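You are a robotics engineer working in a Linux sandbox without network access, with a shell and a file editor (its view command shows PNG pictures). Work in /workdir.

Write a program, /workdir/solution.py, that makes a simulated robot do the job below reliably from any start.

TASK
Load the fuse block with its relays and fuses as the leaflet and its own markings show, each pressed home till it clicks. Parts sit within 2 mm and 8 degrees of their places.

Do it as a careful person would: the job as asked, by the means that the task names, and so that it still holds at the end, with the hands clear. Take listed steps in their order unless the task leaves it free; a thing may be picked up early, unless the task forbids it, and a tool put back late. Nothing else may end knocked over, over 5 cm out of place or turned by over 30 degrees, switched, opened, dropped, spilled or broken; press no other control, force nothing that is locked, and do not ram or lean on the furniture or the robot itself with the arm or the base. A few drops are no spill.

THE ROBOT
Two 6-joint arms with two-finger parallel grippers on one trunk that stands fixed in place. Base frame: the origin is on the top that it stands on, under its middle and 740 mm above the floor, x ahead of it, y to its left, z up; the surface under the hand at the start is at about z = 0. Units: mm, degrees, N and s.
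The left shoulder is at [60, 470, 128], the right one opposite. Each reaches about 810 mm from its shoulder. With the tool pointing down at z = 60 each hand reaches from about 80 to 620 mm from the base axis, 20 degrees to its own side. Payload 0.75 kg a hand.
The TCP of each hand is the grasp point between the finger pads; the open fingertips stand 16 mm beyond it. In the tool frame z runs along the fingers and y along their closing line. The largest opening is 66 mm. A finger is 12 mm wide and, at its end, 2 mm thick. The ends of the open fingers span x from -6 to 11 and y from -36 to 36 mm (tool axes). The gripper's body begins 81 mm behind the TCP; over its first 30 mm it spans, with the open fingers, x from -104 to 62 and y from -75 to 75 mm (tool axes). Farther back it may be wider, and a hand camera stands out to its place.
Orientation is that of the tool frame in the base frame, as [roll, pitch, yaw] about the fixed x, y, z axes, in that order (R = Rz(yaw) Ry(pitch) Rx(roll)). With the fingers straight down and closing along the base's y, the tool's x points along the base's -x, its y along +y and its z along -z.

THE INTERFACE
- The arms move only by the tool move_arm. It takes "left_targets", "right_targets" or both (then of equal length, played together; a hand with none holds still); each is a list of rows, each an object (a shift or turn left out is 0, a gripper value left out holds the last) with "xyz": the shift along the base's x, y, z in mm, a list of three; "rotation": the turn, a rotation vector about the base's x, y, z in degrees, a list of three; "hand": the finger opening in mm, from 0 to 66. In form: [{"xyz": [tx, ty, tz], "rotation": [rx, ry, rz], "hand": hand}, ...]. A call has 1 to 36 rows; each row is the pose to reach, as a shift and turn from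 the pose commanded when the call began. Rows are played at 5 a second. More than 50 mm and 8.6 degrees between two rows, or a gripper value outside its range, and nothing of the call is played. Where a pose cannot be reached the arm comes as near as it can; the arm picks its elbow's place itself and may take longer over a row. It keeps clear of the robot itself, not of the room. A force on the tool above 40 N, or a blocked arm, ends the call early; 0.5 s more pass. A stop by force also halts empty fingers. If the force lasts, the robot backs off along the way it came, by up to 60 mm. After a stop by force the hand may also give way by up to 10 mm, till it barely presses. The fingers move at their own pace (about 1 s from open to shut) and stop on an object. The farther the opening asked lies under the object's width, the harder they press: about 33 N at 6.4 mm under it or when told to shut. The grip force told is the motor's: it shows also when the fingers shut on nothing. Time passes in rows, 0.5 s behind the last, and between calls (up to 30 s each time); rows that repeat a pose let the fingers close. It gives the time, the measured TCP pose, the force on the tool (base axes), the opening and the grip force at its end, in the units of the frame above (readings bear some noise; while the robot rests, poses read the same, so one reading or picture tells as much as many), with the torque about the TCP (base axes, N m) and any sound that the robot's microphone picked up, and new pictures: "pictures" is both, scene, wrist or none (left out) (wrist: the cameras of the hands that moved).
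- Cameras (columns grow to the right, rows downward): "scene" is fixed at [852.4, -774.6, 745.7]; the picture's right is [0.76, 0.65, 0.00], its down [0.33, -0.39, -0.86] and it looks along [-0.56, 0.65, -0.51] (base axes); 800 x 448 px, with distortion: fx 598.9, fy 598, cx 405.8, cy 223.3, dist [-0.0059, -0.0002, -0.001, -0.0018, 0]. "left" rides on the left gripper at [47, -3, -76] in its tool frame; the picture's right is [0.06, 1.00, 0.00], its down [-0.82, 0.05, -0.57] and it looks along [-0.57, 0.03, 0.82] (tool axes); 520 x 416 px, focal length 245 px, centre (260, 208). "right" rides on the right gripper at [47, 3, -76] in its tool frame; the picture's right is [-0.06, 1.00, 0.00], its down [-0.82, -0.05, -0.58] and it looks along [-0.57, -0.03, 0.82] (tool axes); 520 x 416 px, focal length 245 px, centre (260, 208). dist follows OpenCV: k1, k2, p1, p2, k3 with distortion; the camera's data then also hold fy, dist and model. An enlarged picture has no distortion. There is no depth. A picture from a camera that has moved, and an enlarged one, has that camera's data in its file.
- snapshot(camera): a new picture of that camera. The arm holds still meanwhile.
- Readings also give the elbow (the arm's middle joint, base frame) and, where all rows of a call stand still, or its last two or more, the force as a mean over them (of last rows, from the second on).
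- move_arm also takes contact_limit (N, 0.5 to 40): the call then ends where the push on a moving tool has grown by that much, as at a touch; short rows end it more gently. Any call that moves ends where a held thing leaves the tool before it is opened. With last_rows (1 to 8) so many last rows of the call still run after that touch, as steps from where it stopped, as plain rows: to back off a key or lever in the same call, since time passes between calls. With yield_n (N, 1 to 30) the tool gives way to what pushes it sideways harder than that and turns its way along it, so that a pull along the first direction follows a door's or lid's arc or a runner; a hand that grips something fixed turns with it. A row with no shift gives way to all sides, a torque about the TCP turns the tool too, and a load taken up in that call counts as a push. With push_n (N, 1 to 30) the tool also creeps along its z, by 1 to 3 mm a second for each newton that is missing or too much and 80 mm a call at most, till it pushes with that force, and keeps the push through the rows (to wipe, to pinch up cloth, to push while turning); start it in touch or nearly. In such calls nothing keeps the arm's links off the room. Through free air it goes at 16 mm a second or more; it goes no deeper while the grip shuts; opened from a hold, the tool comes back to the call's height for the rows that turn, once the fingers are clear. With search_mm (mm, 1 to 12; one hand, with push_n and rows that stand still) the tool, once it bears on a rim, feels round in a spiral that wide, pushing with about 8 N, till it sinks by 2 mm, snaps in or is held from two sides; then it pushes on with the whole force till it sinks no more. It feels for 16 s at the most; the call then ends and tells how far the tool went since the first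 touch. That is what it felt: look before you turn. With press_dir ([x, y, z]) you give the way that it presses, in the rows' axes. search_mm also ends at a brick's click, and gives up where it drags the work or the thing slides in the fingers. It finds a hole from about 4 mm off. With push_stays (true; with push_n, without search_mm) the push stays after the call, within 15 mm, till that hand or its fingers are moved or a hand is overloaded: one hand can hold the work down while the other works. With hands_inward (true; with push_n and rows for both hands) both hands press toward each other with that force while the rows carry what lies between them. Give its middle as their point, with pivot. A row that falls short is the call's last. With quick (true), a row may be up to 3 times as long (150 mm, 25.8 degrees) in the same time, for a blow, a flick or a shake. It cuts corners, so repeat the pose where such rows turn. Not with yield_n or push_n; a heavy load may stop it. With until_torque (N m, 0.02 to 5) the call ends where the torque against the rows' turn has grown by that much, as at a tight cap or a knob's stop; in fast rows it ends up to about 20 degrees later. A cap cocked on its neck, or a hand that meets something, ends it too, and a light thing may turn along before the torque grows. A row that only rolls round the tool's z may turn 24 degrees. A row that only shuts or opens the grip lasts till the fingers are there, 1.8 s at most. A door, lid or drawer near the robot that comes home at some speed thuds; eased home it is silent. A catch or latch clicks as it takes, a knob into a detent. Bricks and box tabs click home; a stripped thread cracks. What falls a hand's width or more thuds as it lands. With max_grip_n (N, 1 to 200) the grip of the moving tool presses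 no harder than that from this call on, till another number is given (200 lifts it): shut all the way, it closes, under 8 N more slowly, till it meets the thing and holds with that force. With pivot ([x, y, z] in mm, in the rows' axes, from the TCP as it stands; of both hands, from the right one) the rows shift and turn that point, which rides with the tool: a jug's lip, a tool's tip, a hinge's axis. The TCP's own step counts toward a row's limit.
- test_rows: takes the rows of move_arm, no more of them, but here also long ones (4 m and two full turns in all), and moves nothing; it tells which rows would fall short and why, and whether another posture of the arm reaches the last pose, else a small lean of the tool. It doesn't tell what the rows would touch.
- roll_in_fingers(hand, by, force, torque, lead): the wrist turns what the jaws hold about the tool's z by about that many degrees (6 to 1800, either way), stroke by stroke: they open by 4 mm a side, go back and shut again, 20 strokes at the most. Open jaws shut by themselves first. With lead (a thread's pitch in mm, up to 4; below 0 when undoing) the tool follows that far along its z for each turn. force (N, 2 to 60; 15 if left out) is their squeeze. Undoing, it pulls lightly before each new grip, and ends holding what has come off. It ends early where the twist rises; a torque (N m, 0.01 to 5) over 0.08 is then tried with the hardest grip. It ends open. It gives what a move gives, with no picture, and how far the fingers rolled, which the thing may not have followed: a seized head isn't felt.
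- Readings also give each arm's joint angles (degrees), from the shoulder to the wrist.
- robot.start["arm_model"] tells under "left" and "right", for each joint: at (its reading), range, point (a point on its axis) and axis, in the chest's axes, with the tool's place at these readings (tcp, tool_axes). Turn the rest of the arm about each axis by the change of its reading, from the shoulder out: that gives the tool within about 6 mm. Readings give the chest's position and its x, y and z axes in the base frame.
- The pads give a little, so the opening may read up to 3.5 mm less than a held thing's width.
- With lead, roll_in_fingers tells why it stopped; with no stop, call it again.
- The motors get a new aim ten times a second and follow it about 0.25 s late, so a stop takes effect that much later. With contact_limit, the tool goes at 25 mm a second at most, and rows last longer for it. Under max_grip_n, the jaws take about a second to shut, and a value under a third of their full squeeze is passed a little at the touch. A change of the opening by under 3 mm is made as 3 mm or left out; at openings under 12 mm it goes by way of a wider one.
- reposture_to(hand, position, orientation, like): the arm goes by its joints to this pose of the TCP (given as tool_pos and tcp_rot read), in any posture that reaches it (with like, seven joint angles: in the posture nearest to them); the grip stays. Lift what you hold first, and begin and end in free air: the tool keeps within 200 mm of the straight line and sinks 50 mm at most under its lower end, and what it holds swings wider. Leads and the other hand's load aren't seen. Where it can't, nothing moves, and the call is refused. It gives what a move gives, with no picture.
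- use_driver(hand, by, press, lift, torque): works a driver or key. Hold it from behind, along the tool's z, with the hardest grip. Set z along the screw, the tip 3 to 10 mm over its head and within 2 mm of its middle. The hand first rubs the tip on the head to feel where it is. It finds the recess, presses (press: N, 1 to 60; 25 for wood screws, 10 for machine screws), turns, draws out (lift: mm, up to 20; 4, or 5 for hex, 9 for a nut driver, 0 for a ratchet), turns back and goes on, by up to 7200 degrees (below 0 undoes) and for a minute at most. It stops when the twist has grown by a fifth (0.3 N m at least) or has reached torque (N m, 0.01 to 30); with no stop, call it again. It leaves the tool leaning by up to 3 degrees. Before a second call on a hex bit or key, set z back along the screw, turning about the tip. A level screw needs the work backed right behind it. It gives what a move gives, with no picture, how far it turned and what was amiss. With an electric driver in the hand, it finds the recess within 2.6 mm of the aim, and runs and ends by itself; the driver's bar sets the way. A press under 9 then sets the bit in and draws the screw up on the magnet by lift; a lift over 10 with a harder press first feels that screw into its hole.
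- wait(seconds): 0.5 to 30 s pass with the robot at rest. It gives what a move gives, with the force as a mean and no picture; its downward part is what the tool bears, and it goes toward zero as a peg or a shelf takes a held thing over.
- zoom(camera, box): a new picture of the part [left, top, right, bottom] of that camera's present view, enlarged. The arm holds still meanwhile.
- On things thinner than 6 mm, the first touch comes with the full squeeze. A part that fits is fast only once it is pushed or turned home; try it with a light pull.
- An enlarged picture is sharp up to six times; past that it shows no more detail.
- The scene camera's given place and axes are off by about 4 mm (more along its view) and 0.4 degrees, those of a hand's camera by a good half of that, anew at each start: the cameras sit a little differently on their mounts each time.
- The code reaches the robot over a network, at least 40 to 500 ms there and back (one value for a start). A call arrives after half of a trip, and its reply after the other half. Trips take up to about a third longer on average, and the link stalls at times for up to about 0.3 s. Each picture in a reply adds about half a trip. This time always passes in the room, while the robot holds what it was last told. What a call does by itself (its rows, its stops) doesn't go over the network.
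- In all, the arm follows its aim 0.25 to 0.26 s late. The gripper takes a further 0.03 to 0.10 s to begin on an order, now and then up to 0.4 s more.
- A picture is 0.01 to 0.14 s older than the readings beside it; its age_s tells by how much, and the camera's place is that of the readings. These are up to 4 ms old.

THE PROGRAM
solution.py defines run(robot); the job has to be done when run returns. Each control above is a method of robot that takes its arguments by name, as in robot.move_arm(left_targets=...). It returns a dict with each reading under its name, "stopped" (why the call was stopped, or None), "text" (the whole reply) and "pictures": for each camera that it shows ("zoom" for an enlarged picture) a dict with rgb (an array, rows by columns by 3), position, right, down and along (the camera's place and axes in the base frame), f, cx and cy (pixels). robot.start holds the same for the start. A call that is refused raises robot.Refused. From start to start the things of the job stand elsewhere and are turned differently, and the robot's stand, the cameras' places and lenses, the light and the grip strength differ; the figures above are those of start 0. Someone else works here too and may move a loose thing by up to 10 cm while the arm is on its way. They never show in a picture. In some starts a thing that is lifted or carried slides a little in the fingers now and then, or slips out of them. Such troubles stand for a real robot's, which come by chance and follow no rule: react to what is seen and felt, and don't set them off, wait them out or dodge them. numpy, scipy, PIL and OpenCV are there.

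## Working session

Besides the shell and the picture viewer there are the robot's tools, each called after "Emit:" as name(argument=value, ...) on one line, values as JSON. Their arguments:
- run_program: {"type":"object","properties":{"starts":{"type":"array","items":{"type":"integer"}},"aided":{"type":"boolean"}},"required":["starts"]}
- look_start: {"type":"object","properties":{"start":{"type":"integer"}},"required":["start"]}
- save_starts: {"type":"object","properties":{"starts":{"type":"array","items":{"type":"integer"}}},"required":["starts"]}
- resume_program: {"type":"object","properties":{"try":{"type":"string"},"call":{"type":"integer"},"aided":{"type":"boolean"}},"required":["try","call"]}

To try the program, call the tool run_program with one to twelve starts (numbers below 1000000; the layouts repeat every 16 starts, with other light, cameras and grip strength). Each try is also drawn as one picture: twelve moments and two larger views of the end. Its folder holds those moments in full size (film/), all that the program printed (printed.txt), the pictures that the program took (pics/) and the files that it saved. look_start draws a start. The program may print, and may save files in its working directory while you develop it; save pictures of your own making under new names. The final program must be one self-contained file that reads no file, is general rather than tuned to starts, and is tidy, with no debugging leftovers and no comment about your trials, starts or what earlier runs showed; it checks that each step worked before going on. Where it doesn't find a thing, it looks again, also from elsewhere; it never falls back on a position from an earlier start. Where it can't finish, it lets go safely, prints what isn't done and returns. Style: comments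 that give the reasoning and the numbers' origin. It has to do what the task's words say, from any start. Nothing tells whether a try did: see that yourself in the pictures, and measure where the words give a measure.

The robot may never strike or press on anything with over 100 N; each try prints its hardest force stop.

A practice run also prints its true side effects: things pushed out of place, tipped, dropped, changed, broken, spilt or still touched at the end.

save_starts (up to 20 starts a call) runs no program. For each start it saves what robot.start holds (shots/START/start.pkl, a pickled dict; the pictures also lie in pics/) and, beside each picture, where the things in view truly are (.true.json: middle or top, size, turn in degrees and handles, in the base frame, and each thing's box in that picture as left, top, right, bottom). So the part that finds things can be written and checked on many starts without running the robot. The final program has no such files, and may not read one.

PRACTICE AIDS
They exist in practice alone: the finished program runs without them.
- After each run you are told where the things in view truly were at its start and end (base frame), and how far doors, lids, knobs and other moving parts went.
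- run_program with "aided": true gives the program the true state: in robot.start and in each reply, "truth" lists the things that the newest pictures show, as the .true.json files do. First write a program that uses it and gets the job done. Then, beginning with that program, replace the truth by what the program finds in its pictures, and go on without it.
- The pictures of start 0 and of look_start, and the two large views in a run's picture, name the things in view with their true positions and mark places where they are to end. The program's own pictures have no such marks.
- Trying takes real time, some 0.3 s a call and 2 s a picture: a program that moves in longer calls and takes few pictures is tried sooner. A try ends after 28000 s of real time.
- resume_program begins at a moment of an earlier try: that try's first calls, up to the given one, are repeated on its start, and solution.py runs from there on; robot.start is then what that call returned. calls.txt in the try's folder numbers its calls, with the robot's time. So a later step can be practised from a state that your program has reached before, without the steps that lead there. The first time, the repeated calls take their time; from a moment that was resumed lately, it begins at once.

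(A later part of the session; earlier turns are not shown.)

View /workdir/tmp/last062.png

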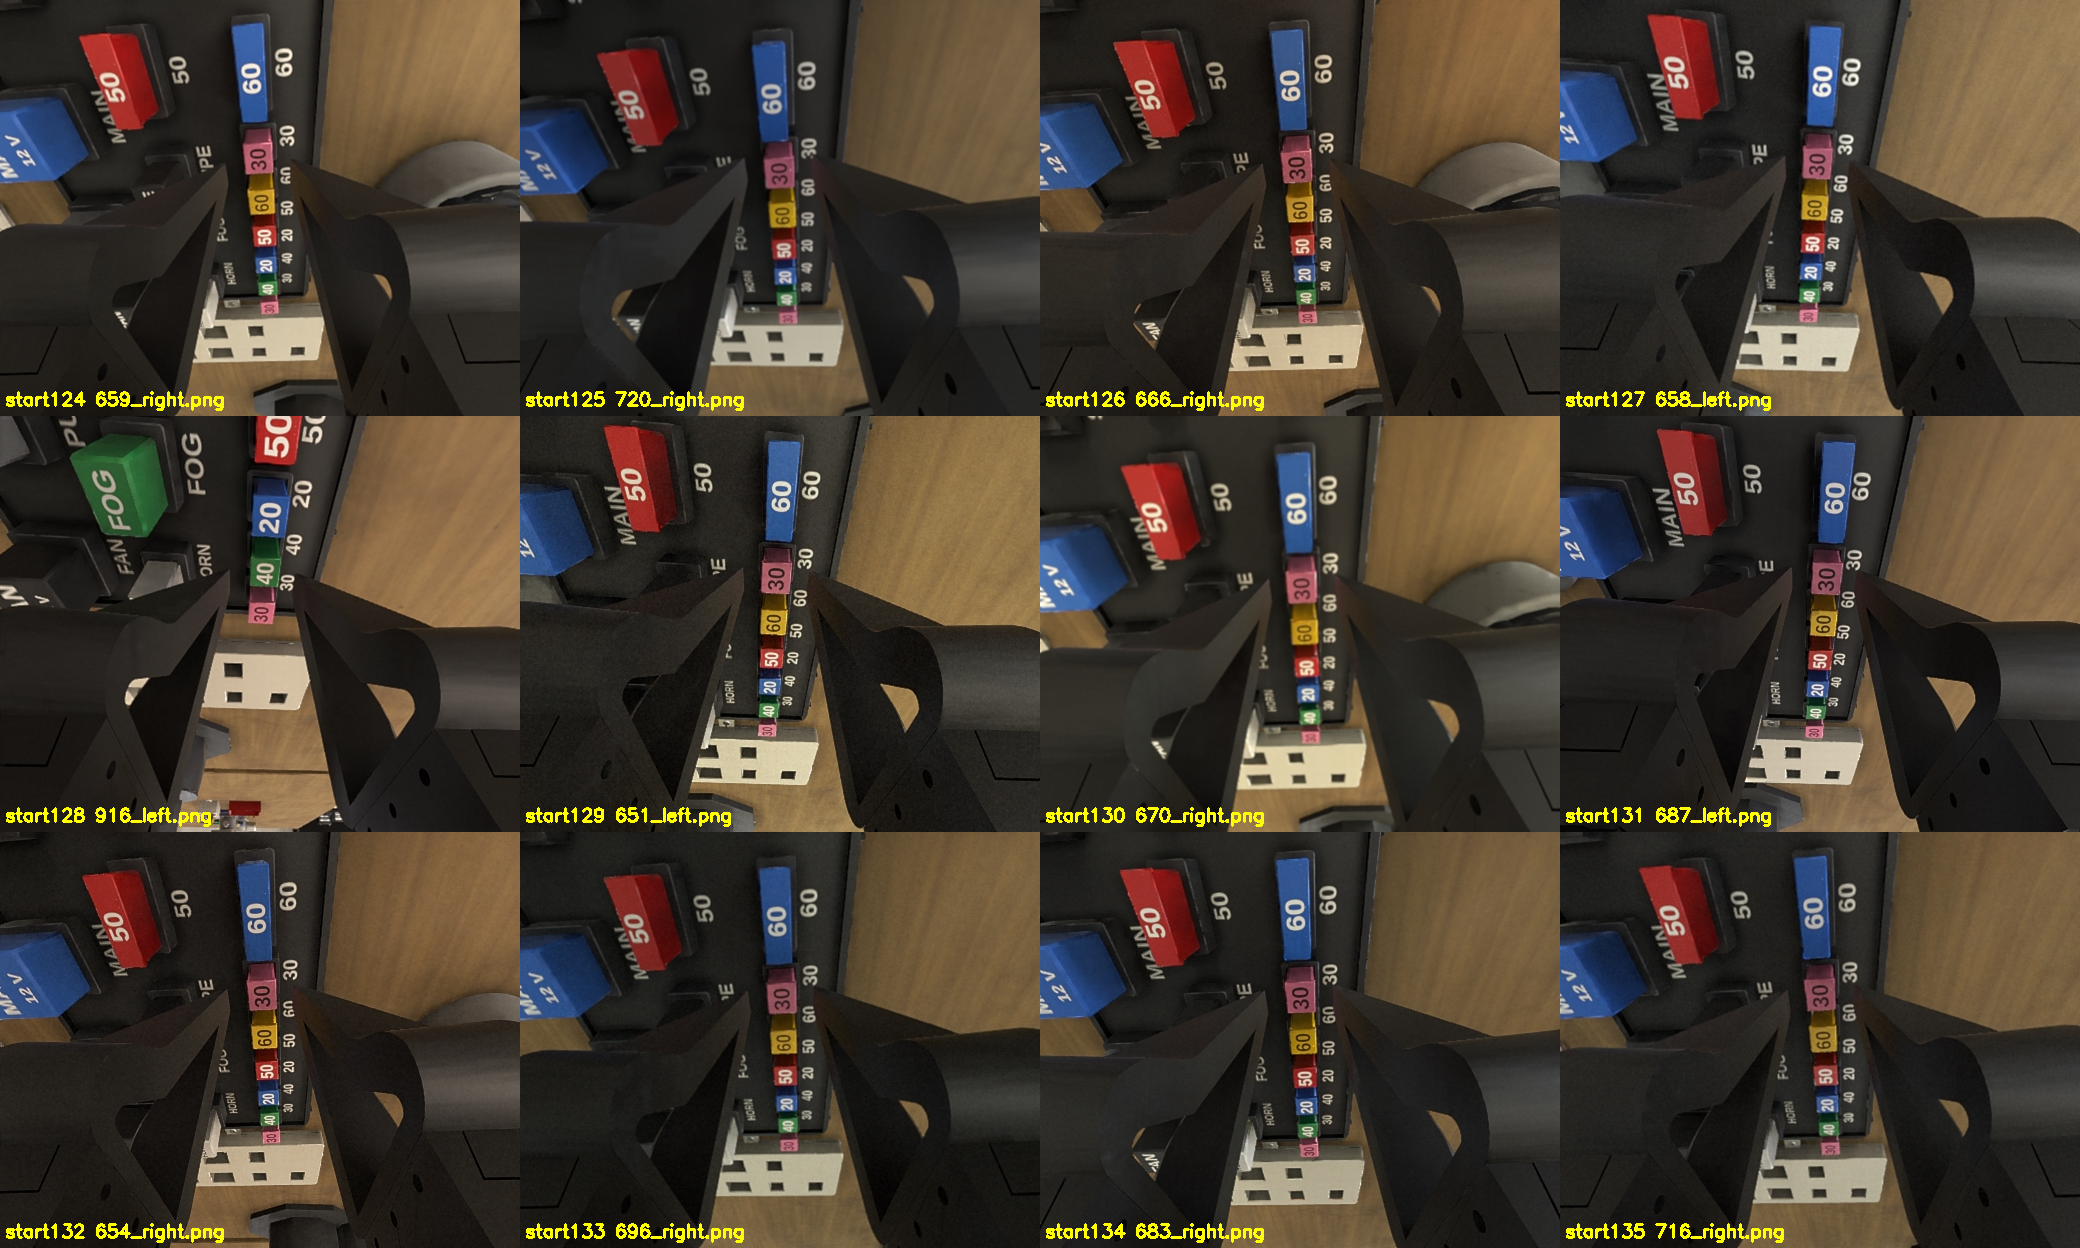

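```bash
cd /workdir && sed -n 1,420p solution.py
```

```text
"""Load the fuse block: cube relays, micro relays, maxi fuses, cartridge fuses.

The arms read their pose several millimetres and degrees wrong, so all that
matters is measured in the hand's own camera: the block by the lettering on its
deck, a part by the lettering on its top.

Lengths are in mm.  Poses are 4x4 matrices in the block's frame: the origin is
on the bench under the block's middle, u runs along the lettering, v up the
lettering and z up.  A part's frame lies in the middle of its top face.
"""
from collections import namedtuple
from functools import lru_cache
from itertools import chain, product

import cv2
import numpy as np
from scipy.linalg import block_diag
from scipy.spatial.transform import Rotation as Rot

# ------------------------------------------------------------------ the product
# The sizes in this section were measured on the block and its parts.

# size: along u, v and z, blades included.  body: its height without them.  stored, seated:
# the height of the top in a tray and when home.  mouth: the height of the socket's opening.
# push: the newtons with which it is started there; a relay's long blades jam under more.
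Kind = namedtuple('Kind', 'name size body stored seated mouth push')
CUBE = Kind('cube relay', (28, 28, 37), 26, 40.2, 73.3, 46, 11)
MICRO = Kind('micro relay', (23, 15.5, 37), 26, 40.2, 73.3, 46, 11)
MAXI = Kind('maxi fuse', (29, 9, 33), 21, 36.1, 69.3, 46, 20)
CARTRIDGE = Kind('cartridge fuse', (14, 12, 27), 27, 37.1, 61.3, 42, 20)
STEPS = (CUBE, MICRO, MAXI, CARTRIDGE)  # the leaflet's steps 2 to 5

# ink: 1 for light lettering, -1 for dark.  scale: the lettering's size along u
# and v against the same word on the deck.  lift: how far up v it is centred.
Part = namedtuple('Part', 'kind text colour ink scale lift')
PARTS = (
    Part(CUBE, 'FAN', 'black', 1, (1.061, 1.070), 3.5),
    Part(CUBE, 'PUMP', 'grey', -1, (.829, .815), 3.5),
    Part(CUBE, 'MAIN', 'blue', 1, (.831, .837), 3.5),
    Part(CUBE, 'START', 'brown', 1, (.825, .835), 3.5),
    Part(MICRO, 'HORN', 'white', -1, (.666, .649), .3),
    Part(MICRO, 'FOG', 'green', 1, (.792, .786), .3),
    Part(MICRO, 'WIPE', 'black', 1, (.665, .667), .3),
    Part(MAXI, '20', 'yellow', -1, (.826, .825), 0),
    Part(MAXI, '40', 'orange', -1, (.827, .821), 0),
    Part(MAXI, '50', 'red', 1, (.838, .831), 0),
    Part(MAXI, '60', 'blue', 1, (.840, .819), 0),
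    Part(CARTRIDGE, '20', 'blue', 1, (.972, .967), 0),
    Part(CARTRIDGE, '30', 'pink', -1, (.961, .960), 0),
    Part(CARTRIDGE, '40', 'green', 1, (.973, .967), 0),
    Part(CARTRIDGE, '50', 'red', 1, (.973, .964), 0),
    Part(CARTRIDGE, '60', 'yellow', -1, (.978, .955), 0),
)
COLOURS = {  # as the hands' cameras see them in middling light
    'black': (37, 35, 32), 'grey': (88, 82, 78), 'white': (144, 128, 112), 'brown': (72, 47, 33),
    'red': (129, 34, 27), 'orange': (159, 72, 23), 'yellow': (150, 113, 17), 'green': (44, 89, 45),
    'blue': (41, 65, 115), 'pink': (156, 80, 95), 'brass': (130, 98, 28),
}

# Each socket takes the part that bears the word printed beside it on the deck.
Socket = namedtuple('Socket', 'part u v label_v')
DECK = 34.0
SOCKETS = tuple(
    Socket(next(p for p in PARTS if (p.kind, p.text) == (kind, text)), first + pitch * i, v, label_v)
    for kind, words, first, pitch, v, label_v in (
        (CUBE, 'FAN PUMP MAIN START', -93, 62, 50, 27.1),
        (MICRO, 'HORN FOG WIPE', -96, 48, -1, -17.65),
        (MAXI, '50 40', 50, 48, -1, -14.4),
        (MAXI, '60 20', 50, 48, -49, -62.4),
        (CARTRIDGE, '30 40 20 50 60 30', -104, 24, -49, -63.87))
    for i, text in enumerate(words.split()))
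LABELS = tuple((s.part.text, s.u, s.label_v) for s in SOCKETS)

TRAYS, TRAY_TOP = ((-250, -5), (250, -5)), 18.5  # bolted down off the block's two ends
FIXTURES = (  # boxes that the hands keep out of: u, v, half length, half width, top
    (0, -4, 156, 85, 7), *((u, v, 7, 7, 14) for u in (-143, 143) for v in (-76, 68)),  # the block's plate and bolts
    (0, 0, 128, 78, DECK), (105, 95, 55, 20, 26), (-137, 15, 10, 6, 28),  # its body, cable and stud
    *((s.u, s.v, s.part.kind.size[0] / 2 + 3, s.part.kind.size[1] / 2 + 3, s.part.kind.mouth) for s in SOCKETS),
    *((u, v, *box) for u, v in TRAYS for box in ((53, 100, TRAY_TOP), (68, 9, 5))),  # the trays and their tabs
)
# The leaflet stands behind the block and its cable, from this v on and within this u, and leans back by 1 in 2.
LEAFLET, LEAFLET_END = 122, 340

# The typeface as strokes (points x,y; capitals are 20 high, strokes 4 wide).
GLYPHS = {
    'A': '1.5,1.5 9,19 16.5,1.5; 5,6.5 13,6.5',
    'E': '14,18 2.5,18 2,2 15,2; 2,10 13.5,10',
    'F': '2,1.5 2,18 12.5,18; 2,9 12.5,9',
    'G': '16.5,15.5 13,18 8,18 3.5,16 2,10.5 3.5,4 7.5,1.5 13,2 17.5,3.5 17.5,9 12,9',
    'H': '2.5,1.5 2.5,18; 14.5,1.5 14.5,18; 1.5,10 15.5,10',
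    'I': '2,1.5 2,18',
    'M': '1.5,1.5 3,18.5 10,2 17,18.5 18.5,1.5',
    'N': '2,1.5 2.5,18.5 15,1 15,18',
    'O': '8.5,18 4,16 2,10 4,3.5 9.5,1.5 16,3.5 18,10 16,16 11,18 8.5,18',
    'P': '2,1.5 2,18 10.5,18 14,16 14,11.5 11,9 1.5,8.5',
    'R': '2,1.5 2,18 11,18 14.5,16 15,12 11.5,9 2,9; 10,9 15,1.5',
    'S': '14.5,16 11,18 6,18 3,16 3.5,11.5 15,8 15.5,4 13,1.5 6,0.5 2,3.5',
    'T': '2,18 15,18; 8.5,18 8.5,1.5',
    'U': '2,18 2,5 4.5,2.5 9,1.5 13,2.5 15,5.5 15,18',
    'W': '2.5,18 7.5,1 13.5,18.5 19.5,1 24.5,18',
    '0': '5,18 3,16 2,8.5 3.5,3 7,1.5 10.5,3 12,9 11,16 9,18 5,18',
    '2': '2.5,16 5.5,18 9.5,18 11.5,15.5 11,12 3,4.5 1.5,2 12.5,2',
    '3': '2,16 6,18.5 11,17 11.5,13 6.5,10 12,7.5 11.5,2.5 5,1.5 1.5,4.5',
    '4': '11.5,1.5 11,18.5 1.5,6 14.5,5.5',
    '5': '11,18 3,18 2.5,10 8.5,11.5 12.5,9 11.5,3 6,1.5 2,4',
    '6': '11,17 6.5,18.5 3.5,16.5 2,10 3.5,3 8,1.5 12,3.5 12,9.5 8.5,11.5 2.5,10',
}
# A word on the deck: its height, and where each letter begins, from its middle.
WORDS = {
    'FAN': (7.40, (-9.99, -4.27, 3.62)),
    'PUMP': (6.58, (-12.92, -6.77, .01, 7.79)),
    'MAIN': (7.43, (-12.94, -4.35, 3.51, 6.33)),
    'START': (5.70, (-13.34, -7.97, -3.20, 2.91, 8.42)),
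    'HORN': (6.72, (-13.15, -6.77, .75, 7.26)),
    'FOG': (7.50, (-10.67, -4.70, 3.45)),
    'WIPE': (7.54, (-13.71, -2.89, -.06, 6.87)),
    '40': (7.48, (-6.02, .15)),
    **{text: (7.48, (-5.62, .15)) for text in ('20', '30', '50', '60')},
}


class Trouble(Exception):
    """A step did not work out; the text says which."""


def name(part):
    return f'{part.colour} {part.kind.name} {part.text}'


def dull(part):
    """Whether it is one of the relays that are as white, grey or black as the trays and the block."""
    return np.ptp(COLOURS[part.colour]) < 35


def woody(part):
    """Whether the bench's wood and the shade in an empty pocket come near its colour."""
    return part.colour == 'brown'


# ------------------------------------------------------------------------ poses

def pose(rotation=np.eye(3), position=(0, 0, 0)):
    T = np.eye(4)
    T[:3, :3], T[:3, 3] = rotation, position
    return T


def shift(*position):
    return pose(position=position)


def turn(axis, degrees):
    return pose(Rot.from_euler(axis, degrees, degrees=True).as_matrix())


def inv(T):
    return pose(T[:3, :3].T, -T[:3, :3].T @ T[:3, 3])


def apply(T, points):
    return np.asarray(points, float) @ T[:3, :3].T + T[:3, 3]


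def from_twist(x):
    """The pose for a shift x[:3] and a rotation vector x[3:] (radians)."""
    return pose(cv2.Rodrigues(np.array(x[3:], float))[0], x[:3])


def to_twist(T):
    return np.r_[T[:3, 3], Rot.from_matrix(T[:3, :3]).as_rotvec()]


def difference(B, A):
    """The shift and the rotation vector that lead from A to B."""
    return np.r_[B[:3, 3] - A[:3, 3], to_twist(B @ inv(A))[3:]]


def between(A, B, mm, degrees):
    """Poses on the straight way from A to B, at most so far apart; B is the last."""
    way, spin = difference(B, A).reshape(2, 3)
    n = int(max(np.linalg.norm(way) / mm, np.degrees(np.linalg.norm(spin)) / degrees)) + 1
    return [pose(cv2.Rodrigues(spin * i / n)[0] @ A[:3, :3], A[:3, 3] + way * i / n) for i in range(1, n + 1)]


def angle(A, B):
    """The turn from one pose to the other, in degrees."""
    return np.degrees(np.arccos(np.clip((np.trace(A[:3, :3].T @ B[:3, :3]) - 1) / 2, -1, 1)))


def apart(a, b):
    """The level distance between points."""
    return np.linalg.norm(np.asarray(a)[..., :2] - np.asarray(b)[..., :2], axis=-1)


def at_height(T, z):
    return shift(0, 0, z - T[2, 3]) @ T


def aligned(T, row):
    """T, turned the least so that one of its axes lies along the frame's axis of that number."""
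    nearest = np.argmax(abs(T[row, :3]))
    spin = Rot.align_vectors([np.eye(3)[row] * np.sign(T[row, nearest])], [T[:3, nearest]])[0]
    return pose(spin.as_matrix() @ T[:3, :3], T[:3, 3])


def level(T):
    return angle(T, aligned(T, 2)) < 7


def settled(T):
    """A part's measured pose, made level unless it clearly leans."""
    return aligned(T, 2) if level(T) else T


def standing(T):
    return T[2, 2] > .9


def seat(socket):
    return shift(socket.u, socket.v, socket.part.kind.seated)


def in_socket(socket, T):
    """Whether a part with this pose has been started in the socket, the right way round."""
    kind, miss = socket.part.kind, (T - seat(socket))[:3, 3]
    return np.hypot(*miss[:2]) < 4 and angle(T, seat(socket)) < 15 and T[2, 3] < kind.mouth + kind.size[2]


def corners(kind, T, margin=0):
    u, v = np.array(kind.size[:2]) / 2 + margin
    return apply(T, [(a, b, c) for a in (-u, u) for b in (-v, v) for c in (margin, -kind.body)])


def middle_of(kind, T):
    return apply(T, (0, 0, -kind.body / 2))


def twin(T, eye):
    """The other pose in which a part's top looks the same from there: tipped the opposite way."""
    sight = (T[:3, 3] - eye) / np.linalg.norm(T[:3, 3] - eye)
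    return pose((np.eye(3) - 2 * np.outer(sight, sight)) @ T[:3, :3] * [1, 1, -1], T[:3, 3])


def above(T, height):
    """A tool pose, raised within the plane that lies midway between the fingers."""
    up = np.eye(3)[2] - T[2, 1] * T[:3, 1]
    return shift(*height * up / up[2]) @ T


ON_ITS_SIDES = (turn('x', 90), turn('x', -90), turn('y', 90), turn('y', -90))


# ----------------------------------------------------------------------- seeing

class View:
    """A picture.  T, where methods take it, leads from a thing's frame to the camera's."""

    def __init__(self, picture):
        self.rgb = picture['rgb']
        self.grey = cv2.cvtColor(self.rgb, cv2.COLOR_RGB2GRAY).astype('f4')
        self.f, self.centre = picture['f'], np.array([picture['cx'], picture['cy']])
        axes = np.array([picture['right'], picture['down'], picture['along']]).T
        self.given = pose(Rot.from_matrix(axes).as_matrix(), picture['position'])

    def project(self, T, points):
        X = apply(T, points)
        return X[..., :2] / np.maximum(X[..., 2:], 1) * self.f + self.centre

    def shows(self, T, points):
        q = self.project(T, points)
        return ((q > 1) & (q < np.array(self.grey.shape[::-1]) - 2)).all(-1) & (apply(T, points)[..., 2] > 10)

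    def plan(self, T, centre, half, k, image=None):
        """The level plane round centre as seen from straight above, k pixels to the mm."""
        q = self.project(T, plane(centre, half, k)).astype('f4')
        return cv2.remap(self.grey if image is None else image, q[..., 0], q[..., 1], cv2.INTER_LINEAR)

    def paint_out(self, T, points):
        """Covers the body with these corners in a colour that no part has."""
        if (apply(T, points)[:, 2] > 10).all():
            outline = cv2.convexHull(self.project(T, points).astype('i4'))
            self.rgb = cv2.fillConvexPoly(self.rgb.copy(), outline, (0, 255, 255))

    def box(self, T, point, radius):
        """The zoom box that holds a ball round the point, enlarged six times at most."""
        size = np.array(self.grey.shape[::-1], float)
        half = size * np.clip(radius * self.f / max(apply(T, point)[2], 1) / size[1], 1 / 12, .5)
        middle = np.clip(self.project(T, point), half, size - half)
        return [int(round(x)) for x in (*(middle - half), *(middle + half))]


def plane(centre, half, k):
    u, v = np.meshgrid(*[np.arange(-round(h * k), round(h * k) + 1) / k for h in half])
    return np.dstack([u, v, 0 * u]) + centre


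def blur(image, pixels):
    return cv2.GaussianBlur(image, (0, 0), pixels)


def lettering(labels, centre, half, k, scale=(1, 1)):
    """Draws words (text, u, v) on the grid of plane(): 1 on the ink, 0 beside it."""
    size, fine = [2 * round(h * k) + 1 for h in half], 5
    image = np.zeros((size[1] * fine, size[0] * fine), 'u1')
    for text, u, v in labels:
        height, starts = WORDS[text]
        width = max(1, round(height / 5 * scale[1] * k * fine) - 1)
        for letter, start in zip(text, starts):
            for stroke in GLYPHS[letter].split(';'):
                P = np.array([p.split(',') for p in stroke.split()], float) * height / 20
                P = (P + [start, -height / 2]) * scale + [u - centre[0], v - centre[1]]
                P = (P * k + np.array(size) / 2) * fine - .5
                cv2.polylines(image, [np.round(P * 16).astype('i4')], False, 255, width, cv2.LINE_AA, 4)
    return cv2.resize(image.astype('f4') / 255, size, interpolation=cv2.INTER_AREA)


def best_match(image, pattern):
    """The highest correlation, and its place in pixels from the image's middle."""
    R = cv2.matchTemplate(image, pattern, cv2.TM_CCOEFF_NORMED)
    _, score, _, (x, y) = cv2.minMaxLoc(R)
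    if x in (0, R.shape[1] - 1) or y in (0, R.shape[0] - 1):
        return 0., np.zeros(2)
    sides = np.array([[R[y, x - 1], R[y - 1, x]], [R[y, x + 1], R[y + 1, x]]])
    between = .5 * (sides[0] - sides[1]) / np.minimum(sides.sum(0) - 2 * score, -1e-9)
    return score, np.array([x, y]) + between - (np.array(R.shape[::-1]) - 1) / 2


def light_strokes(view, T, centre, half, k):
    """A plan of what is white and narrower than 6 mm, as the deck's lettering is."""
    plan = view.plan(T, centre, half, 2 * k, view.rgb.min(2).astype('f4'))
    plan = cv2.morphologyEx(plan, cv2.MORPH_TOPHAT, np.ones((round(6 * k) * 2 + 1,) * 2))
    plan = np.minimum(plan, np.percentile(plan, 99.5))
    return blur(plan, 2.)[::2, ::2] + np.random.default_rng(0).normal(0, .5, plane(centre, half, k).shape[:2]).astype('f4')


DECK_MIDDLE, DECK_HALF = np.array([0, -18, DECK]), np.array([116, 52])  # the span of its lettering


def search_block(view, middle, reach):
    """Poses in the base frame at which the deck's lettering may lie, the likeliest first."""
    k = .5
    plan = light_strokes(view, inv(view.given), (*middle, DECK), (reach + 130,) * 2, k)
    pattern = blur(lettering(LABELS, DECK_MIDDLE, DECK_HALF, k), 1.)
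    found = []
    for yaw in range(0, 360, 2):
        warp = cv2.getRotationMatrix2D(((plan.shape[0] - 1) / 2,) * 2, yaw, 1)
        score, at = best_match(cv2.warpAffine(plan, warp, plan.shape), pattern)
        found.append((score, yaw, shift(*middle, 0) @ turn('z', yaw) @ shift(*(at / k - DECK_MIDDLE[:2]), 0)))
    tops = [f for i, f in enumerate(found) if f[0] >= max(found[(i + j) % len(found)][0] for j in range(-5, 6))]
    return [f[2] for f in sorted(tops, key=lambda f: -f[0])[:3]]


def rough_deck(view, T):
    """Slides all the lettering at once into place: an uncalibrated arm is up to 25 mm and 6 degrees off."""
    k, best = 1., (0, T)
    pattern = blur(lettering(LABELS, DECK_MIDDLE, DECK_HALF, k), 1.)
    eye = inv(T)[:3, 3]
    for rise in range(-16, 17, 8):
        for yaw in range(-6, 7, 2):
            trial = T @ shift(*eye) @ turn('z', yaw) @ shift(*(-eye + [0, 0, rise]))
            score, at = best_match(light_strokes(view, trial, DECK_MIDDLE, DECK_HALF + 36, k), pattern)
            if score > best[0]:
                best = (score, trial @ shift(*at / k, 0))
    return best[1]


@lru_cache(None)
def deck_marks(letters, k):
    """Every run of so many letters on the deck: its middle, its half size, and its ink with 2 mm round it."""
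    marks = []
    for label in LABELS:
        text, u, v = label
        height, starts = WORDS[text]
        edges = (*starts, -starts[0])
        for a, b in zip(edges, edges[letters:]):
            if b - a > 4:  # a lone I could slide along itself
                centre = np.array([u + (a + b) / 2, v, DECK])
                half = np.round(np.array([(b - a) / 2 + .5, height / 2 + 1]) * k) / k
                marks.append((centre, half, lettering([label], centre, half + 2, k)))
    return marks


def fit_points(view, T, points, pixels, noise, prior, spread):
    """Least squares for T.  What the points leave open stays as the prior has it,
    whose spread is that of the camera's own shift and turn."""
    for _ in range(6):
        X = apply(T, points)
        z = X[:, 2:]
        miss = (pixels - view.project(T, points)) * z / view.f
        D = np.stack([np.c_[z / z, 0 * z, -X[:, :1] / z], np.c_[0 * z, z / z, -X[:, 1:2] / z]], 1) @ T[:3, :3]
        J = np.concatenate([D, np.cross(points[:, None], D)], 2)
        weight = 1 / np.hypot(noise, np.linalg.norm(miss, axis=1) / 2)  # stray matches count less
        R = T[:3, :3]
        to_camera = np.block([[R, np.cross(np.eye(3), T[:3, 3]) @ R], [0 * R, R]])
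        A = np.vstack([(J * weight[:, None, None]).reshape(-1, 6), to_camera / spread[:, None]])
        b = np.r_[(miss * weight[:, None]).ravel(), -to_twist(T @ inv(prior)) / spread]
        T = T @ from_twist(np.linalg.lstsq(A, b, rcond=None)[0])
    return T, np.linalg.norm(miss, axis=1)


def fit_deck(view, T, off_mm, off_degrees):
    """Refines T on the deck's letters.  Gives T and how many letters agree with it."""
    prior, spread, k = T, np.array([off_mm] * 3 + [np.radians(off_degrees)] * 3), 4
    # Pairs of letters are told apart from 7 mm off; single ones still show when fingers hide the rest.
    for letters, reach, least in ((2, 7, .72), (2, 3, .72), (1, 1.5, .85), (1, 1, .85)):
        points, pixels = [], []
        for centre, half, ink in deck_marks(letters, k):
            if view.shows(T, centre + [[-half[0], -half[1], 0], [half[0], half[1], 0]]).all():
                plan, pixel = view.plan(T, centre, half + reach, k), apply(T, centre)[2] / view.f
                # One lens is sharp, the next blurs by more than a pixel.
                patterns = [blur(ink, np.hypot(.3, soft * pixel) * k)[2 * k:-2 * k, 2 * k:-2 * k] for soft in (0, .7, 1.2)]
                score, at = max((best_match(plan, pattern) for pattern in patterns), key=lambda match: match[0])
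                if score > least:
                    points.append(centre)
                    pixels.append(view.project(T, centre + [*at / k, 0]))
        if not points:
            return prior, 0
        T, miss = fit_points(view, T, np.array(points), np.array(pixels), reach / 10, prior, spread)
    return T, int((miss < .25).sum())
```

```bash
cd /workdir && sed -n 420,860p solution.py
```

```text
@lru_cache(None)
def face(part, k):
    """The lettering on a part's top: its middle, half size and pattern."""
    height, starts = WORDS[part.text]
    centre = np.array([0, part.lift, 0])
    half = np.round((np.array([-starts[0], height / 2]) * part.scale + .8) * k) / k
    return centre, half, lettering([(part.text, 0, part.lift)], centre, half, k, part.scale)


def inked(view, T, part, centre, half, k):
    """A plan of a part's top that keeps only strokes.  The fingers' shadows cross the lettering,
    and taken for ink they would put the blades 4 mm off."""
    plan = blur(view.plan(T, centre, np.add(half, 2), k), .1 * k)
    two_strokes = WORDS[part.text][0] * part.scale[1] * .4
    disc = cv2.getStructuringElement(cv2.MORPH_ELLIPSE, (round(two_strokes * k) | 1,) * 2)
    if part.ink > 0:
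        ink = (plan - cv2.morphologyEx(plan, cv2.MORPH_OPEN, disc)) / 100
    else:
        ink = 1 - plan / (cv2.morphologyEx(plan, cv2.MORPH_CLOSE, disc) + 2)
    return ink[2 * k:-2 * k, 2 * k:-2 * k]


def spot_parts(view, T, middle, half):
    """The parts that stand in a tray round middle, as (score, part, pose, colour).  The colour
    counts as well, since a 50 matches the pattern of a 60 nearly as well as its own."""
    k, found = 3, []
    for part in PARTS:
        centre, size, pattern = face(part, k)
        level = np.array([*middle, part.kind.stored])
        R = cv2.matchTemplate(view.plan(T, level, half, k), part.ink * blur(pattern, .3 * k), cv2.TM_CCOEFF_NORMED)
        places = plane(level - centre, half - size, k)
        for y, x in np.argwhere((R > .7) & (R == cv2.dilate(R, np.ones((8 * k, 8 * k))))):
            colour = np.median(view.plan(T, places[y, x], np.array(part.kind.size[:2]) / 2 - 1, k, view.rgb), (0, 1))
            found.append((R[y, x] + .1 * likeness(colour, COLOURS[part.colour]), part, shift(*places[y, x]), colour))
    return found


def facing(T):
    """The cosine of the angle under which the camera sees a part's top."""
    return inv(T)[2, 3] / np.linalg.norm(T[:3, 3])


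def match_face(view, guesses, part, reach, depth):
    """Slides the part's lettering round each guess at its T, by reach along the top and by depth
    across it.  Gives (score, T), the best first."""
    k, found = 3, []
    centre, half, ink = face(part, k)
    for T in guesses:
        # The lettering matches while its size is right within 2 percent.
        steps = int(depth / max(.04 * np.linalg.norm(T[:3, 3]) * facing(T), .7)) + 1
        for across in np.linspace(-depth, depth, 2 * steps + 1):
            trial = T @ shift(0, 0, across)
            score, at = best_match(inked(view, trial, part, centre, half + reach, k), blur(ink, .4 * k))
            found.append((score, trial @ shift(*at / k, 0)))
    return sorted(found, key=lambda f: -f[0])


def fit_face(view, T, part, spread):
    """Refines a part's T on the lettering of its top.  spread is how far T may be off, in the
    part's axes.  Gives T and the share of the picture's contrast that the lettering explains."""
    k, prior, spread = 6, T, np.r_[spread[:3], np.radians(spread[3:])]
    centre, half, ink = face(part, k)
    X = plane(centre, half, k).reshape(-1, 3)
    for soft in (.7, .7, .5, .5, .4, .4) + (.25,) * 8:
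        pattern = blur(ink, soft * k)
        image = blur(inked(view, T, part, centre, half, k), (soft - .08) * k)
        # Brightness and contrast are fitted 2.5 mm at a time.
        mean, level = blur(pattern, 2.5 * k), blur(image, 2.5 * k)
        gain = (blur(pattern * image, 2.5 * k) - mean * level) / (blur(pattern ** 2, 2.5 * k) - mean ** 2 + 1e-4)
        gain = np.maximum(gain, .02)
        miss = (level + gain * (pattern - mean) - image).ravel()
        slope = np.stack([(g * gain).ravel() for g in np.gradient(pattern, 1 / k)[::-1]], 1)
        ray = X - inv(T)[:3, 3]
        slope = np.c_[slope, -(slope * ray[:, :2]).sum(1) / ray[:, 2]]
        J = np.c_[slope, np.cross(X, slope)]
        noise = 25 * miss.var() + 1e-7  # about 25 neighbouring samples err alike
        T = T @ from_twist(np.linalg.solve(J.T @ J / noise + np.diag(spread ** -2.),
                                           J.T @ miss / noise - to_twist(inv(prior) @ T) / spread ** 2))
    return T, 1 - miss.var() / ((image - level).var() + 1e-7)


def read_face(view, matches, part, spread):
    """The part's T and share, from the best of the matches."""
    best = (np.eye(4), 0)
    for score, T in matches[:4]:
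        if score > .4 and best[1] < .85:
            best = max(best, fit_face(view, T, part, spread), key=lambda fit: fit[1])
    return best


def likeness(rgb, colour, strict=False):
    """How well each pixel has the colour, from 0 to 1.  Light and cameras shift a colour by 0.05 between red
    and blue, but by only 0.015 in green; shade halves its brightness, and a level under 22 is mere gloss."""
    wanted = np.log(np.maximum(colour, 22) + 15.)
    r, g, b = np.moveaxis(np.log(np.maximum(rgb, 22) + 15.) - wanted, -1, 0)
    vivid = 0 if strict else np.ptp(wanted)  # gloss and shade dull the vivid ones
    d = ((r - b) / (.2 + .2 * vivid)) ** 2 + ((g - (r + b) / 2) / (.05 + .1 * vivid)) ** 2 + ((r + g + b) / 1.4) ** 2
    return np.exp(-d / 2).astype('f4')


def spot_colour(view, T, width, colour, middle, strict=False):
    """Patches of this colour and width in an unenlarged picture, as (score, point)."""
    k, half, size = .7, (260, 320), width / 2 + 3
    points = plane(middle, half, k)
    x, y = np.moveaxis((view.project(T, points) - view.centre) / view.f, -1, 0)
    beside_fingers = (y < -.24) | (abs(x) < .33 + .33 * y)
    clear = cv2.erode((view.shows(T, points) & beside_fingers).astype('u1'), np.ones((9, 9)))
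    like = likeness(blur(view.plan(T, middle, half, k, view.rgb), 1), colour, strict)
    ring = np.max([np.roll(blur(like, .4 * size * k), (round(a * k), round(b * k)), (0, 1))
                   for a, b in 28 * np.array([(1, 0), (-1, 0), (0, 1), (0, -1), (.7, .7), (.7, -.7), (-.7, .7), (-.7, -.7)])], 0)
    R = (blur(like, .6 * size * k) - .5 * ring - .5 * blur(like, 25 * k)) * clear
    return [(float(R[i, j]), points[i, j]) for i, j in np.argwhere((R > .1) & (R == cv2.dilate(R, np.ones((25, 25)))))]


def rectangle(half, outer, k):
    """A light rectangle in a dark one."""
    return blur((abs(plane((0, 0, 0), outer, k)[..., :2]) < half).all(2).astype('f4'), .5 * k)


def match_outline(view, T, part, colour, floor, by_blades):
    """Fits a lying or upturned body to the patch of this colour near the point on the floor, seen from above;
    by_blades asks for a relay's brass beside it.  Gives the correlation and a pose that has this outline."""
    k, kind, found, reach = 2, part.kind, [], 44 if by_blades else 28
    brass = (likeness(blur(view.rgb, .7), COLOURS['brass']) > .35).astype('f4')
    for R in (turn('x', 180), turn('x', 90), turn('y', 90)):
        half = abs(R[:3, :3]) @ (*kind.size[:2], kind.body) / 2
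        blades = apply(R, (0, 0, -kind.size[2] / 2)) - (0, 0, half[2])
        span = abs(R[:2, :3]) @ np.subtract(kind.size, (8, 9, kind.body)) / 2
        patterns = [rectangle(h, half[:2] + 4, k) for h in (half[:2], span)]
        for yaw in range(0, 360 if by_blades else 180, 5):
            P = shift(*floor) @ shift(0, 0, 2 * half[2]) @ turn('z', yaw)
            body = likeness(blur(view.plan(T @ P, (0, 0, 0), half[:2] + reach, k, view.rgb), 1), colour, woody(part))
            # The grain keeps a faint patch from correlating as well as a plain one.
            body += np.random.default_rng(0).normal(0, .12, body.shape)
            metal = view.plan(T @ P, blades, half[:2] + reach, k, brass)
            metal = cv2.morphologyEx(metal, cv2.MORPH_CLOSE, np.ones((10 * k + 1,) * 2))  # fills the gaps between them
            weights = np.float32([1, 1.6 * by_blades])  # the smaller patch counts as much as the larger
            score, at = best_match(np.dstack([body, metal]) * weights, np.dstack(patterns) * weights)
            found.append((score, P @ shift(*at / k, -half[2]) @ R @ shift(0, 0, kind.body / 2)))
    return max(found, key=lambda f: f[0])


def find_pocket(view, T, kind, pocket):
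    """Where an empty pocket lies that is expected at that pose: a dark hole in the light tray."""
    k, half = 3, np.array(kind.size[:2]) / 2 + 1.5
    plan = view.plan(T @ at_height(pocket, TRAY_TOP), (0, 0, 0), half + 22, k)
    score, at = best_match(np.maximum(plan, .75 * np.percentile(plan, 70)), -rectangle(half, half + 4, k))
    return pocket @ shift(*at / k, 0) if score > .5 else pocket


# ---------------------------------------------------------------------- the arms

JOINTS = [0, 1, 3, 4, 5, 6]  # the third of the seven readings is no joint
TIP = 16  # the fingertips stand so far beyond the TCP
STRETCH = 598  # wrist to shoulder: 606 is a straight elbow, where nothing can be steered
# Friction and weight stop each joint short of its aim: by about the first row when it has been
# turning back, by the second when forward.  Each move improves these figures.
LAGS = np.radians([[-.2, -2.4, -.85, -.2, -.2, -.15], [.2, 0, 0, .2, .2, .15]])
STIFFNESS = np.array([200, 220, 350, 65, 85, 70]) * 1000.  # N mm for each radian that a joint is off its aim


class Listening:
    """The robot, with an ear for a click in any of its replies."""

    def __init__(self, robot):
        self.robot, self.start, self.Refused = robot, robot.start, robot.Refused
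        self.clicked = False  # since this was last cleared

    def __getattr__(self, control):
        def call(**arguments):
            reply = getattr(self.robot, control)(**arguments)
            self.clicked |= any(line.startswith('heard') and ('snap' in line or 'click' in line)
                                for line in reply['text'].split('\n'))
            return reply
        return call


class Arm:
    """One arm, steered by its true pose, which it learns from its pictures of the block."""

    def __init__(self, robot, side):
        self.robot, self.side = robot, side
        start = robot.start
        model = start['arm_model'][side]
        chest = pose(Rot.from_matrix(np.array(start['chest axes']).T).as_matrix(), start['chest position'])
        self.zero = np.radians(model['at'])[JOINTS]
        self.limits = np.radians(model['range'])[JOINTS]
        self.points = apply(chest, np.array(model['point'])[JOINTS])
        self.axes = np.array(model['axis'])[JOINTS] @ chest[:3, :3].T
        self.axes /= np.linalg.norm(self.axes, axis=1)[:, None]
        self.home = chest @ pose(Rot.from_matrix(np.array(model['tool_axes']).T).as_matrix(), model['tcp'])
        self.wrist = apply(inv(self.home), self.points[4])
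        self.block = np.eye(4)  # the block's pose in the base frame, once it is found
        self.sightings, self.weights, self.misplaced = [], None, np.zeros(6)
        self.read(start)
        self.aim = None  # the joint angles last commanded
        self.halted = False  # whether the last call was stopped or fell short
        self.knocks = 0  # how many calls in a row the robot has stopped at its force limit
        self.shut = False  # whether the fingers were last told to shut
        self.lags, self.sense = LAGS.copy(), np.ones(6, int)
        self.mount = inv(self.forward(self.q)[0]) @ View(start['pictures'][side]).given
        self.off_centre = []  # how far along the closing line the camera has seen held parts
        # It rests beside its own shoulder and above what stands there, a 200 mm can at the most.
        self.rest = self.inverse(shift(260, 370 * np.sign(self.points[1][1]), 260) @ turn('y', 180), self.q)

    def forward(self, q):
        """The tool's pose at these joint angles, and its Jacobian."""
        T, points, axes = inv(self.block), [], []
        for point, axis, angle in zip(self.points, self.axes, q - self.zero):
            points.append(apply(T, point))
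            axes.append(T[:3, :3] @ axis)
            R = cv2.Rodrigues(axis * angle)[0]
            T = T @ pose(R, point - R @ point)
        T = T @ self.home
        return T, np.vstack([np.cross(axes, T[:3, 3] - np.array(points)).T, np.transpose(axes)])

    def inverse(self, goal, q):
        q, weight = np.array(q, float), np.array([1, 1, 1, 200, 200, 200])  # the hand is 200 long
        for _ in range(60):
            T, J = self.forward(q)
            miss = difference(goal, T) * weight
            if abs(miss).max() < 1e-3:
                break
            J = J * weight[:, None]
            step = np.linalg.solve(J.T @ J + np.eye(6), J.T @ miss)
            q = np.clip(q + step * min(1, .3 / (abs(step).max() + 1e-12)), *self.limits.T)
        return q

    def read(self, reply):
        key = self.side + '_'
        T = pose(Rot.from_euler('xyz', reply[key + 'tcp_rot'], degrees=True).as_matrix(), reply[key + 'tool_pos'])
        self.q = self.inverse(inv(self.block) @ T, np.radians(reply[key + 'joint angles'])[JOINTS])
        self.gap = reply[key + 'finger_gap']
        self.force = self.block[:3, :3].T @ reply[key + 'ft_force']

    # The true joint angles differ from those read by fixed offsets (1 degree near the shoulder, up
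    # to 5 in the wrist), by a part that changes with the posture, and by the 10 mm or so that the
    # scene camera misplaced the block.  A Gaussian process over the sightings holds all three.

    @staticmethod
    def covariance(qa, qb):
        near = np.exp(-((qa[:, None] - qb) ** 2).sum(2) / (2 * .45 ** 2))
        return np.kron(1 + .1 * near, np.diag(np.radians([1, 1, 1.3, 2.5, 2, 3]) ** 2))

    def learn(self, camera):
        """Takes in where the camera truly is now.  The newest sighting is matched exactly."""
        earlier, spread = self.sightings[-39:], np.array([8, 8, 2, 0, 0, 0])
        for _ in range(3):  # the errors are too large for one linear step
            offset = self.offset(self.q)
            T, J = self.forward(self.q + offset)
            self.sightings = earlier + [(self.q, J, difference(camera @ inv(self.mount), T) + J @ offset + self.misplaced)]
            qs, Js, errors = map(np.array, zip(*self.sightings))
            J, S = block_diag(*Js), np.tile(np.diag(spread), (len(qs), 1))
            noise = np.diag([np.radians(.3) ** 2] * 6 * len(earlier) + [1e-9] * 6)
            weights = np.linalg.solve(J @ (self.covariance(qs, qs) + noise) @ J.T + S @ S.T, errors.ravel())
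            misplaced = spread * (S.T @ weights)
            self.block = self.block @ shift(*(self.misplaced - misplaced)[:3])
            self.misplaced, self.weights = misplaced, (qs, J.T @ weights)

    def offset(self, q):
        if self.weights is None:
            return np.zeros(6)
        qs, weights = self.weights
        return self.covariance(q[None], qs) @ weights

    def tool(self):
        return self.forward(self.q + self.offset(self.q))[0]

    def camera(self):
        return self.tool() @ self.mount

    def centred(self, T):
        """The tool pose that has T midway between the fingers: the camera sits up to 5 mm aside on its mount."""
        return T @ shift(0, -np.median(self.off_centre or [0]), 0)

    def joints(self, T, near):
        """The readings at which the tool truly has the pose T."""
        true = q = self.inverse(T, near)
        for _ in range(3):
            q = true - self.offset(q)
        return q

    def shoulder(self):
        return apply(inv(self.block), self.points[1])

    def stretch(self, T):
        return np.linalg.norm(apply(T, self.wrist) - self.shoulder())

    def within_reach(self, T):
        """T, drawn level toward the shoulder as far as the arm's length asks."""
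        way = apply(T, self.wrist) - self.shoulder()
        level = np.hypot(*way[:2])
        over = max(0, level - np.sqrt(max(STRETCH ** 2 - way[2] ** 2, 0)))
        return shift(*(-way[:2] * over / level), 0) @ T

    def posture(self, T):
        """The joint angles for T with the wrist well bent and no joint near its stop; None if there are none."""
        for roll in (0, -2, 2):
            q = self.inverse(T, np.r_[self.zero[:5], roll])
            if abs(self.forward(q)[0] - T).max() < .01 and (abs(q[:, None] - self.limits) > .1).all():
                return q if q[4] > .3 and abs(q[3]) < 1.6 else None
        return None

    def down(self, tilt):
        """Fingers down and closing along v, the camera on the shoulder's side; the tilt leans
        the hand toward the shoulder, which lengthens the reach."""
        return turn('z', 0 if self.shoulder()[0] > 0 else 180) @ turn('x', 180) @ turn('y', -tilt)

    def anchor(self):
        """Aims where the tool is.  Rows count from the last aim, which a push or a stop, of either arm,
        shifts by up to 35 mm without telling where; only reposture_to takes a pose outright."""
        T, like = self.block @ self.forward(self.q)[0], np.insert(np.degrees(self.q), 2, 0)
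        self.aim = self.q.copy()
        try:
            self.read(self.robot.reposture_to(hand=self.side, position=T[:3, 3].tolist(), like=like.tolist(),
                                              orientation=Rot.from_matrix(T[:3, :3]).as_euler('xyz', degrees=True).tolist()))
        except self.robot.Refused:
            pass  # at the edge of its reach the robot has put its aim near the tool by itself

    def rows(self, path):
        origin = self.block @ self.forward(self.aim)[0]
        return [{'xyz': (T[:3, 3] - origin[:3, 3]).tolist(),
                 'rotation': np.degrees(to_twist(T @ inv(origin))[3:]).tolist()} for T in path]

    def play(self, aims, hand=None, **options):
        """Sends joint aims as rows, under the limits of 50 mm and 8.6 degrees; 21 rows are less than half a turn."""
        path = [self.block @ self.forward(self.aim)[0]]
        for q in aims:
            path += between(path[-1], self.block @ self.forward(q)[0], 48, 8.4)
        for first in range(1, len(path), 21):
            rows = self.rows(path[first:first + 21])
            if hand is not None:
                rows[0]['hand'], self.shut = float(hand), hand == 0
            reply = self.robot.move_arm(**{self.side + '_targets': rows}, **options)
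            self.read(reply)
            stop = reply['stopped'] or ''
            self.halted = bool(stop) or 'out of reach' in reply['text']
            self.knocks = self.knocks + 1 if 'passed its limit' in stop else 0
            if self.halted:
                self.anchor()
                if 'left the tool' in stop:
                    raise Trouble('it slipped out of the fingers')
                return
            self.aim = self.inverse(inv(self.block) @ path[first:first + 21][-1], self.q)

    def leverage(self, q):
        """The shoulder's lag grows with the level distance of the wrist, which is 470 mm for LAGS."""
        level = np.hypot(*(apply(self.forward(q)[0], self.wrist) - self.shoulder())[:2])
        return np.array([1, level / 470, 1, 1, 1, 1])

    def lead(self, q):
        return self.lags[self.sense, range(6)] * self.leverage(q)

    def move(self, *poses, step=30, **options):
        """Goes straight through the poses, step mm to a row.  Ends within 1 to 3 mm of the last."""
        aims, q, here = [], self.q, self.tool()
        for T in map(self.within_reach, poses):
            turned = np.zeros(6)  # how far each joint has gone in its present sense
            for i, on_the_way in enumerate(between(here, T, step, 6)):
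                goal = self.joints(on_the_way, q)
                self.sense = np.where(abs(goal - q) > 3e-4, goal > q, self.sense)
                turned = np.where(turned * (goal - q) > 0, turned, 0) + goal - q
                if i == 0:
                    aims.append(q + self.lead(q))  # takes up the lags first, or the path would bend
                aims.append(goal + self.lead(goal))
                q = goal
            here = T
        self.play(aims + aims[-1:], **options)
        miss = np.linalg.norm((self.tool() - here)[:3, 3])
        if self.knocks > 1:
            raise Trouble(f'something is in the way of the {self.side} arm')
        if self.halted:
            return
        self.halted = miss > 14  # friction alone leaves 11 at the most
        if not self.halted:
            # More than half a degree at once comes from touching something, not from friction.
            short = np.clip(q - self.q, -.009, .009) * (abs(turned) > .003)
            self.lags[self.sense, range(6)] += .5 * short / self.leverage(q)
            self.lags = np.clip(self.lags, LAGS - .008 - .6 * abs(LAGS), LAGS + .008 + .6 * abs(LAGS))
        if miss > 8:
            self.anchor()  # a blocked arm's aim is shifted too

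    def rise(self, height):
        for extra in range(0, 50, 10):  # stretched out, the arm falls short
            if self.tool()[2, 3] > height - 6:
                return
            self.move(at_height(self.tool(), height + extra))
        raise Trouble(f'the {self.side} hand is caught')

    def aloft(self, T):
        """T, raised so that the hand is over all on the bench however the wrist is turned."""
        height = 220 + np.linalg.norm(self.wrist) - (T[2, :3] @ self.wrist)
        return self.within_reach(at_height(T, max(T[2, 3], height)))

    def swing(self, posture):
        """Rises and turns each joint evenly to these angles; a straight way could run into a joint's stop."""
        self.move(self.aloft(self.tool()))
        self.play(np.linspace(self.q, posture, int(abs(posture - self.q).max() / .1) + 2)[1:])

    def park(self):
        if abs(self.q - self.rest).max() > .1:
            self.swing(self.rest)

    def clear_of_robot(self, hand, spare):
        """Whether these points of the hand keep off the arm's own foot and the trunk, which by test_rows take
        105 and 60 mm round their axes, and pass in front of the camera's pole that stands on the trunk."""
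        hand, foot, trunk = apply(self.block, hand), self.points[1], (0, 0)
        return not ((apart(hand, foot) < 105 + spare) & (hand[:, 2] < 90)
                    | (apart(hand, trunk) < 60) & (hand[:, 2] < 50)
                    | (apart(hand, foot) > apart(trunk, foot) - 45) & (hand[:, 0] < 5 + 2 * spare)).any()

    def meets_robot(self, T):
        """Whether the arm would meet the robot's body on its way down to T, or 6 mm nearer to its foot."""
        inward = (self.shoulder() - T[:3, 3]) * [1, 1, 0]
        poses = at_height(self.tool(), 200), at_height(T, 200), T, shift(*6 * inward / np.linalg.norm(inward)) @ T
        path = [self.block @ self.forward(self.joints(self.within_reach(P), q))[0]
                for P, q in zip(poses, [self.q] + 3 * [self.posture(T)])]
        reply = self.robot.test_rows(**{self.side + '_targets': self.rows(path)})
        return "robot's body" in reply['text']

    def fingers(self, opening, newtons=200):
        self.play([self.aim] * 3, hand=opening, max_grip_n=newtons)

    def holds(self):
        return self.shut and self.gap > 4

    def push_down(self, newtons, rows=1, **options):
        self.play([self.aim] * rows, push_n=newtons, press_dir=[0, 0, -1], **options)
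        if not self.halted:
            self.anchor()

    def press(self, T):
        """Presses down from the pose T, ever harder, till it clicks; a fit takes up to 25 N, and the robot
        stops at 40.  Each joint is aimed past its place by what it will give under that force.  Merely
        aiming lower would tilt the hand by 5 degrees and add a quarter sideways, which jams the blades."""
        q = self.joints(T, self.q)
        give = -self.forward(q + self.offset(q))[1][2] / STIFFNESS
        for newtons in (8, 14, 19, 23, 27, 30, 33):
            self.play([q + newtons * give] * 4)
```

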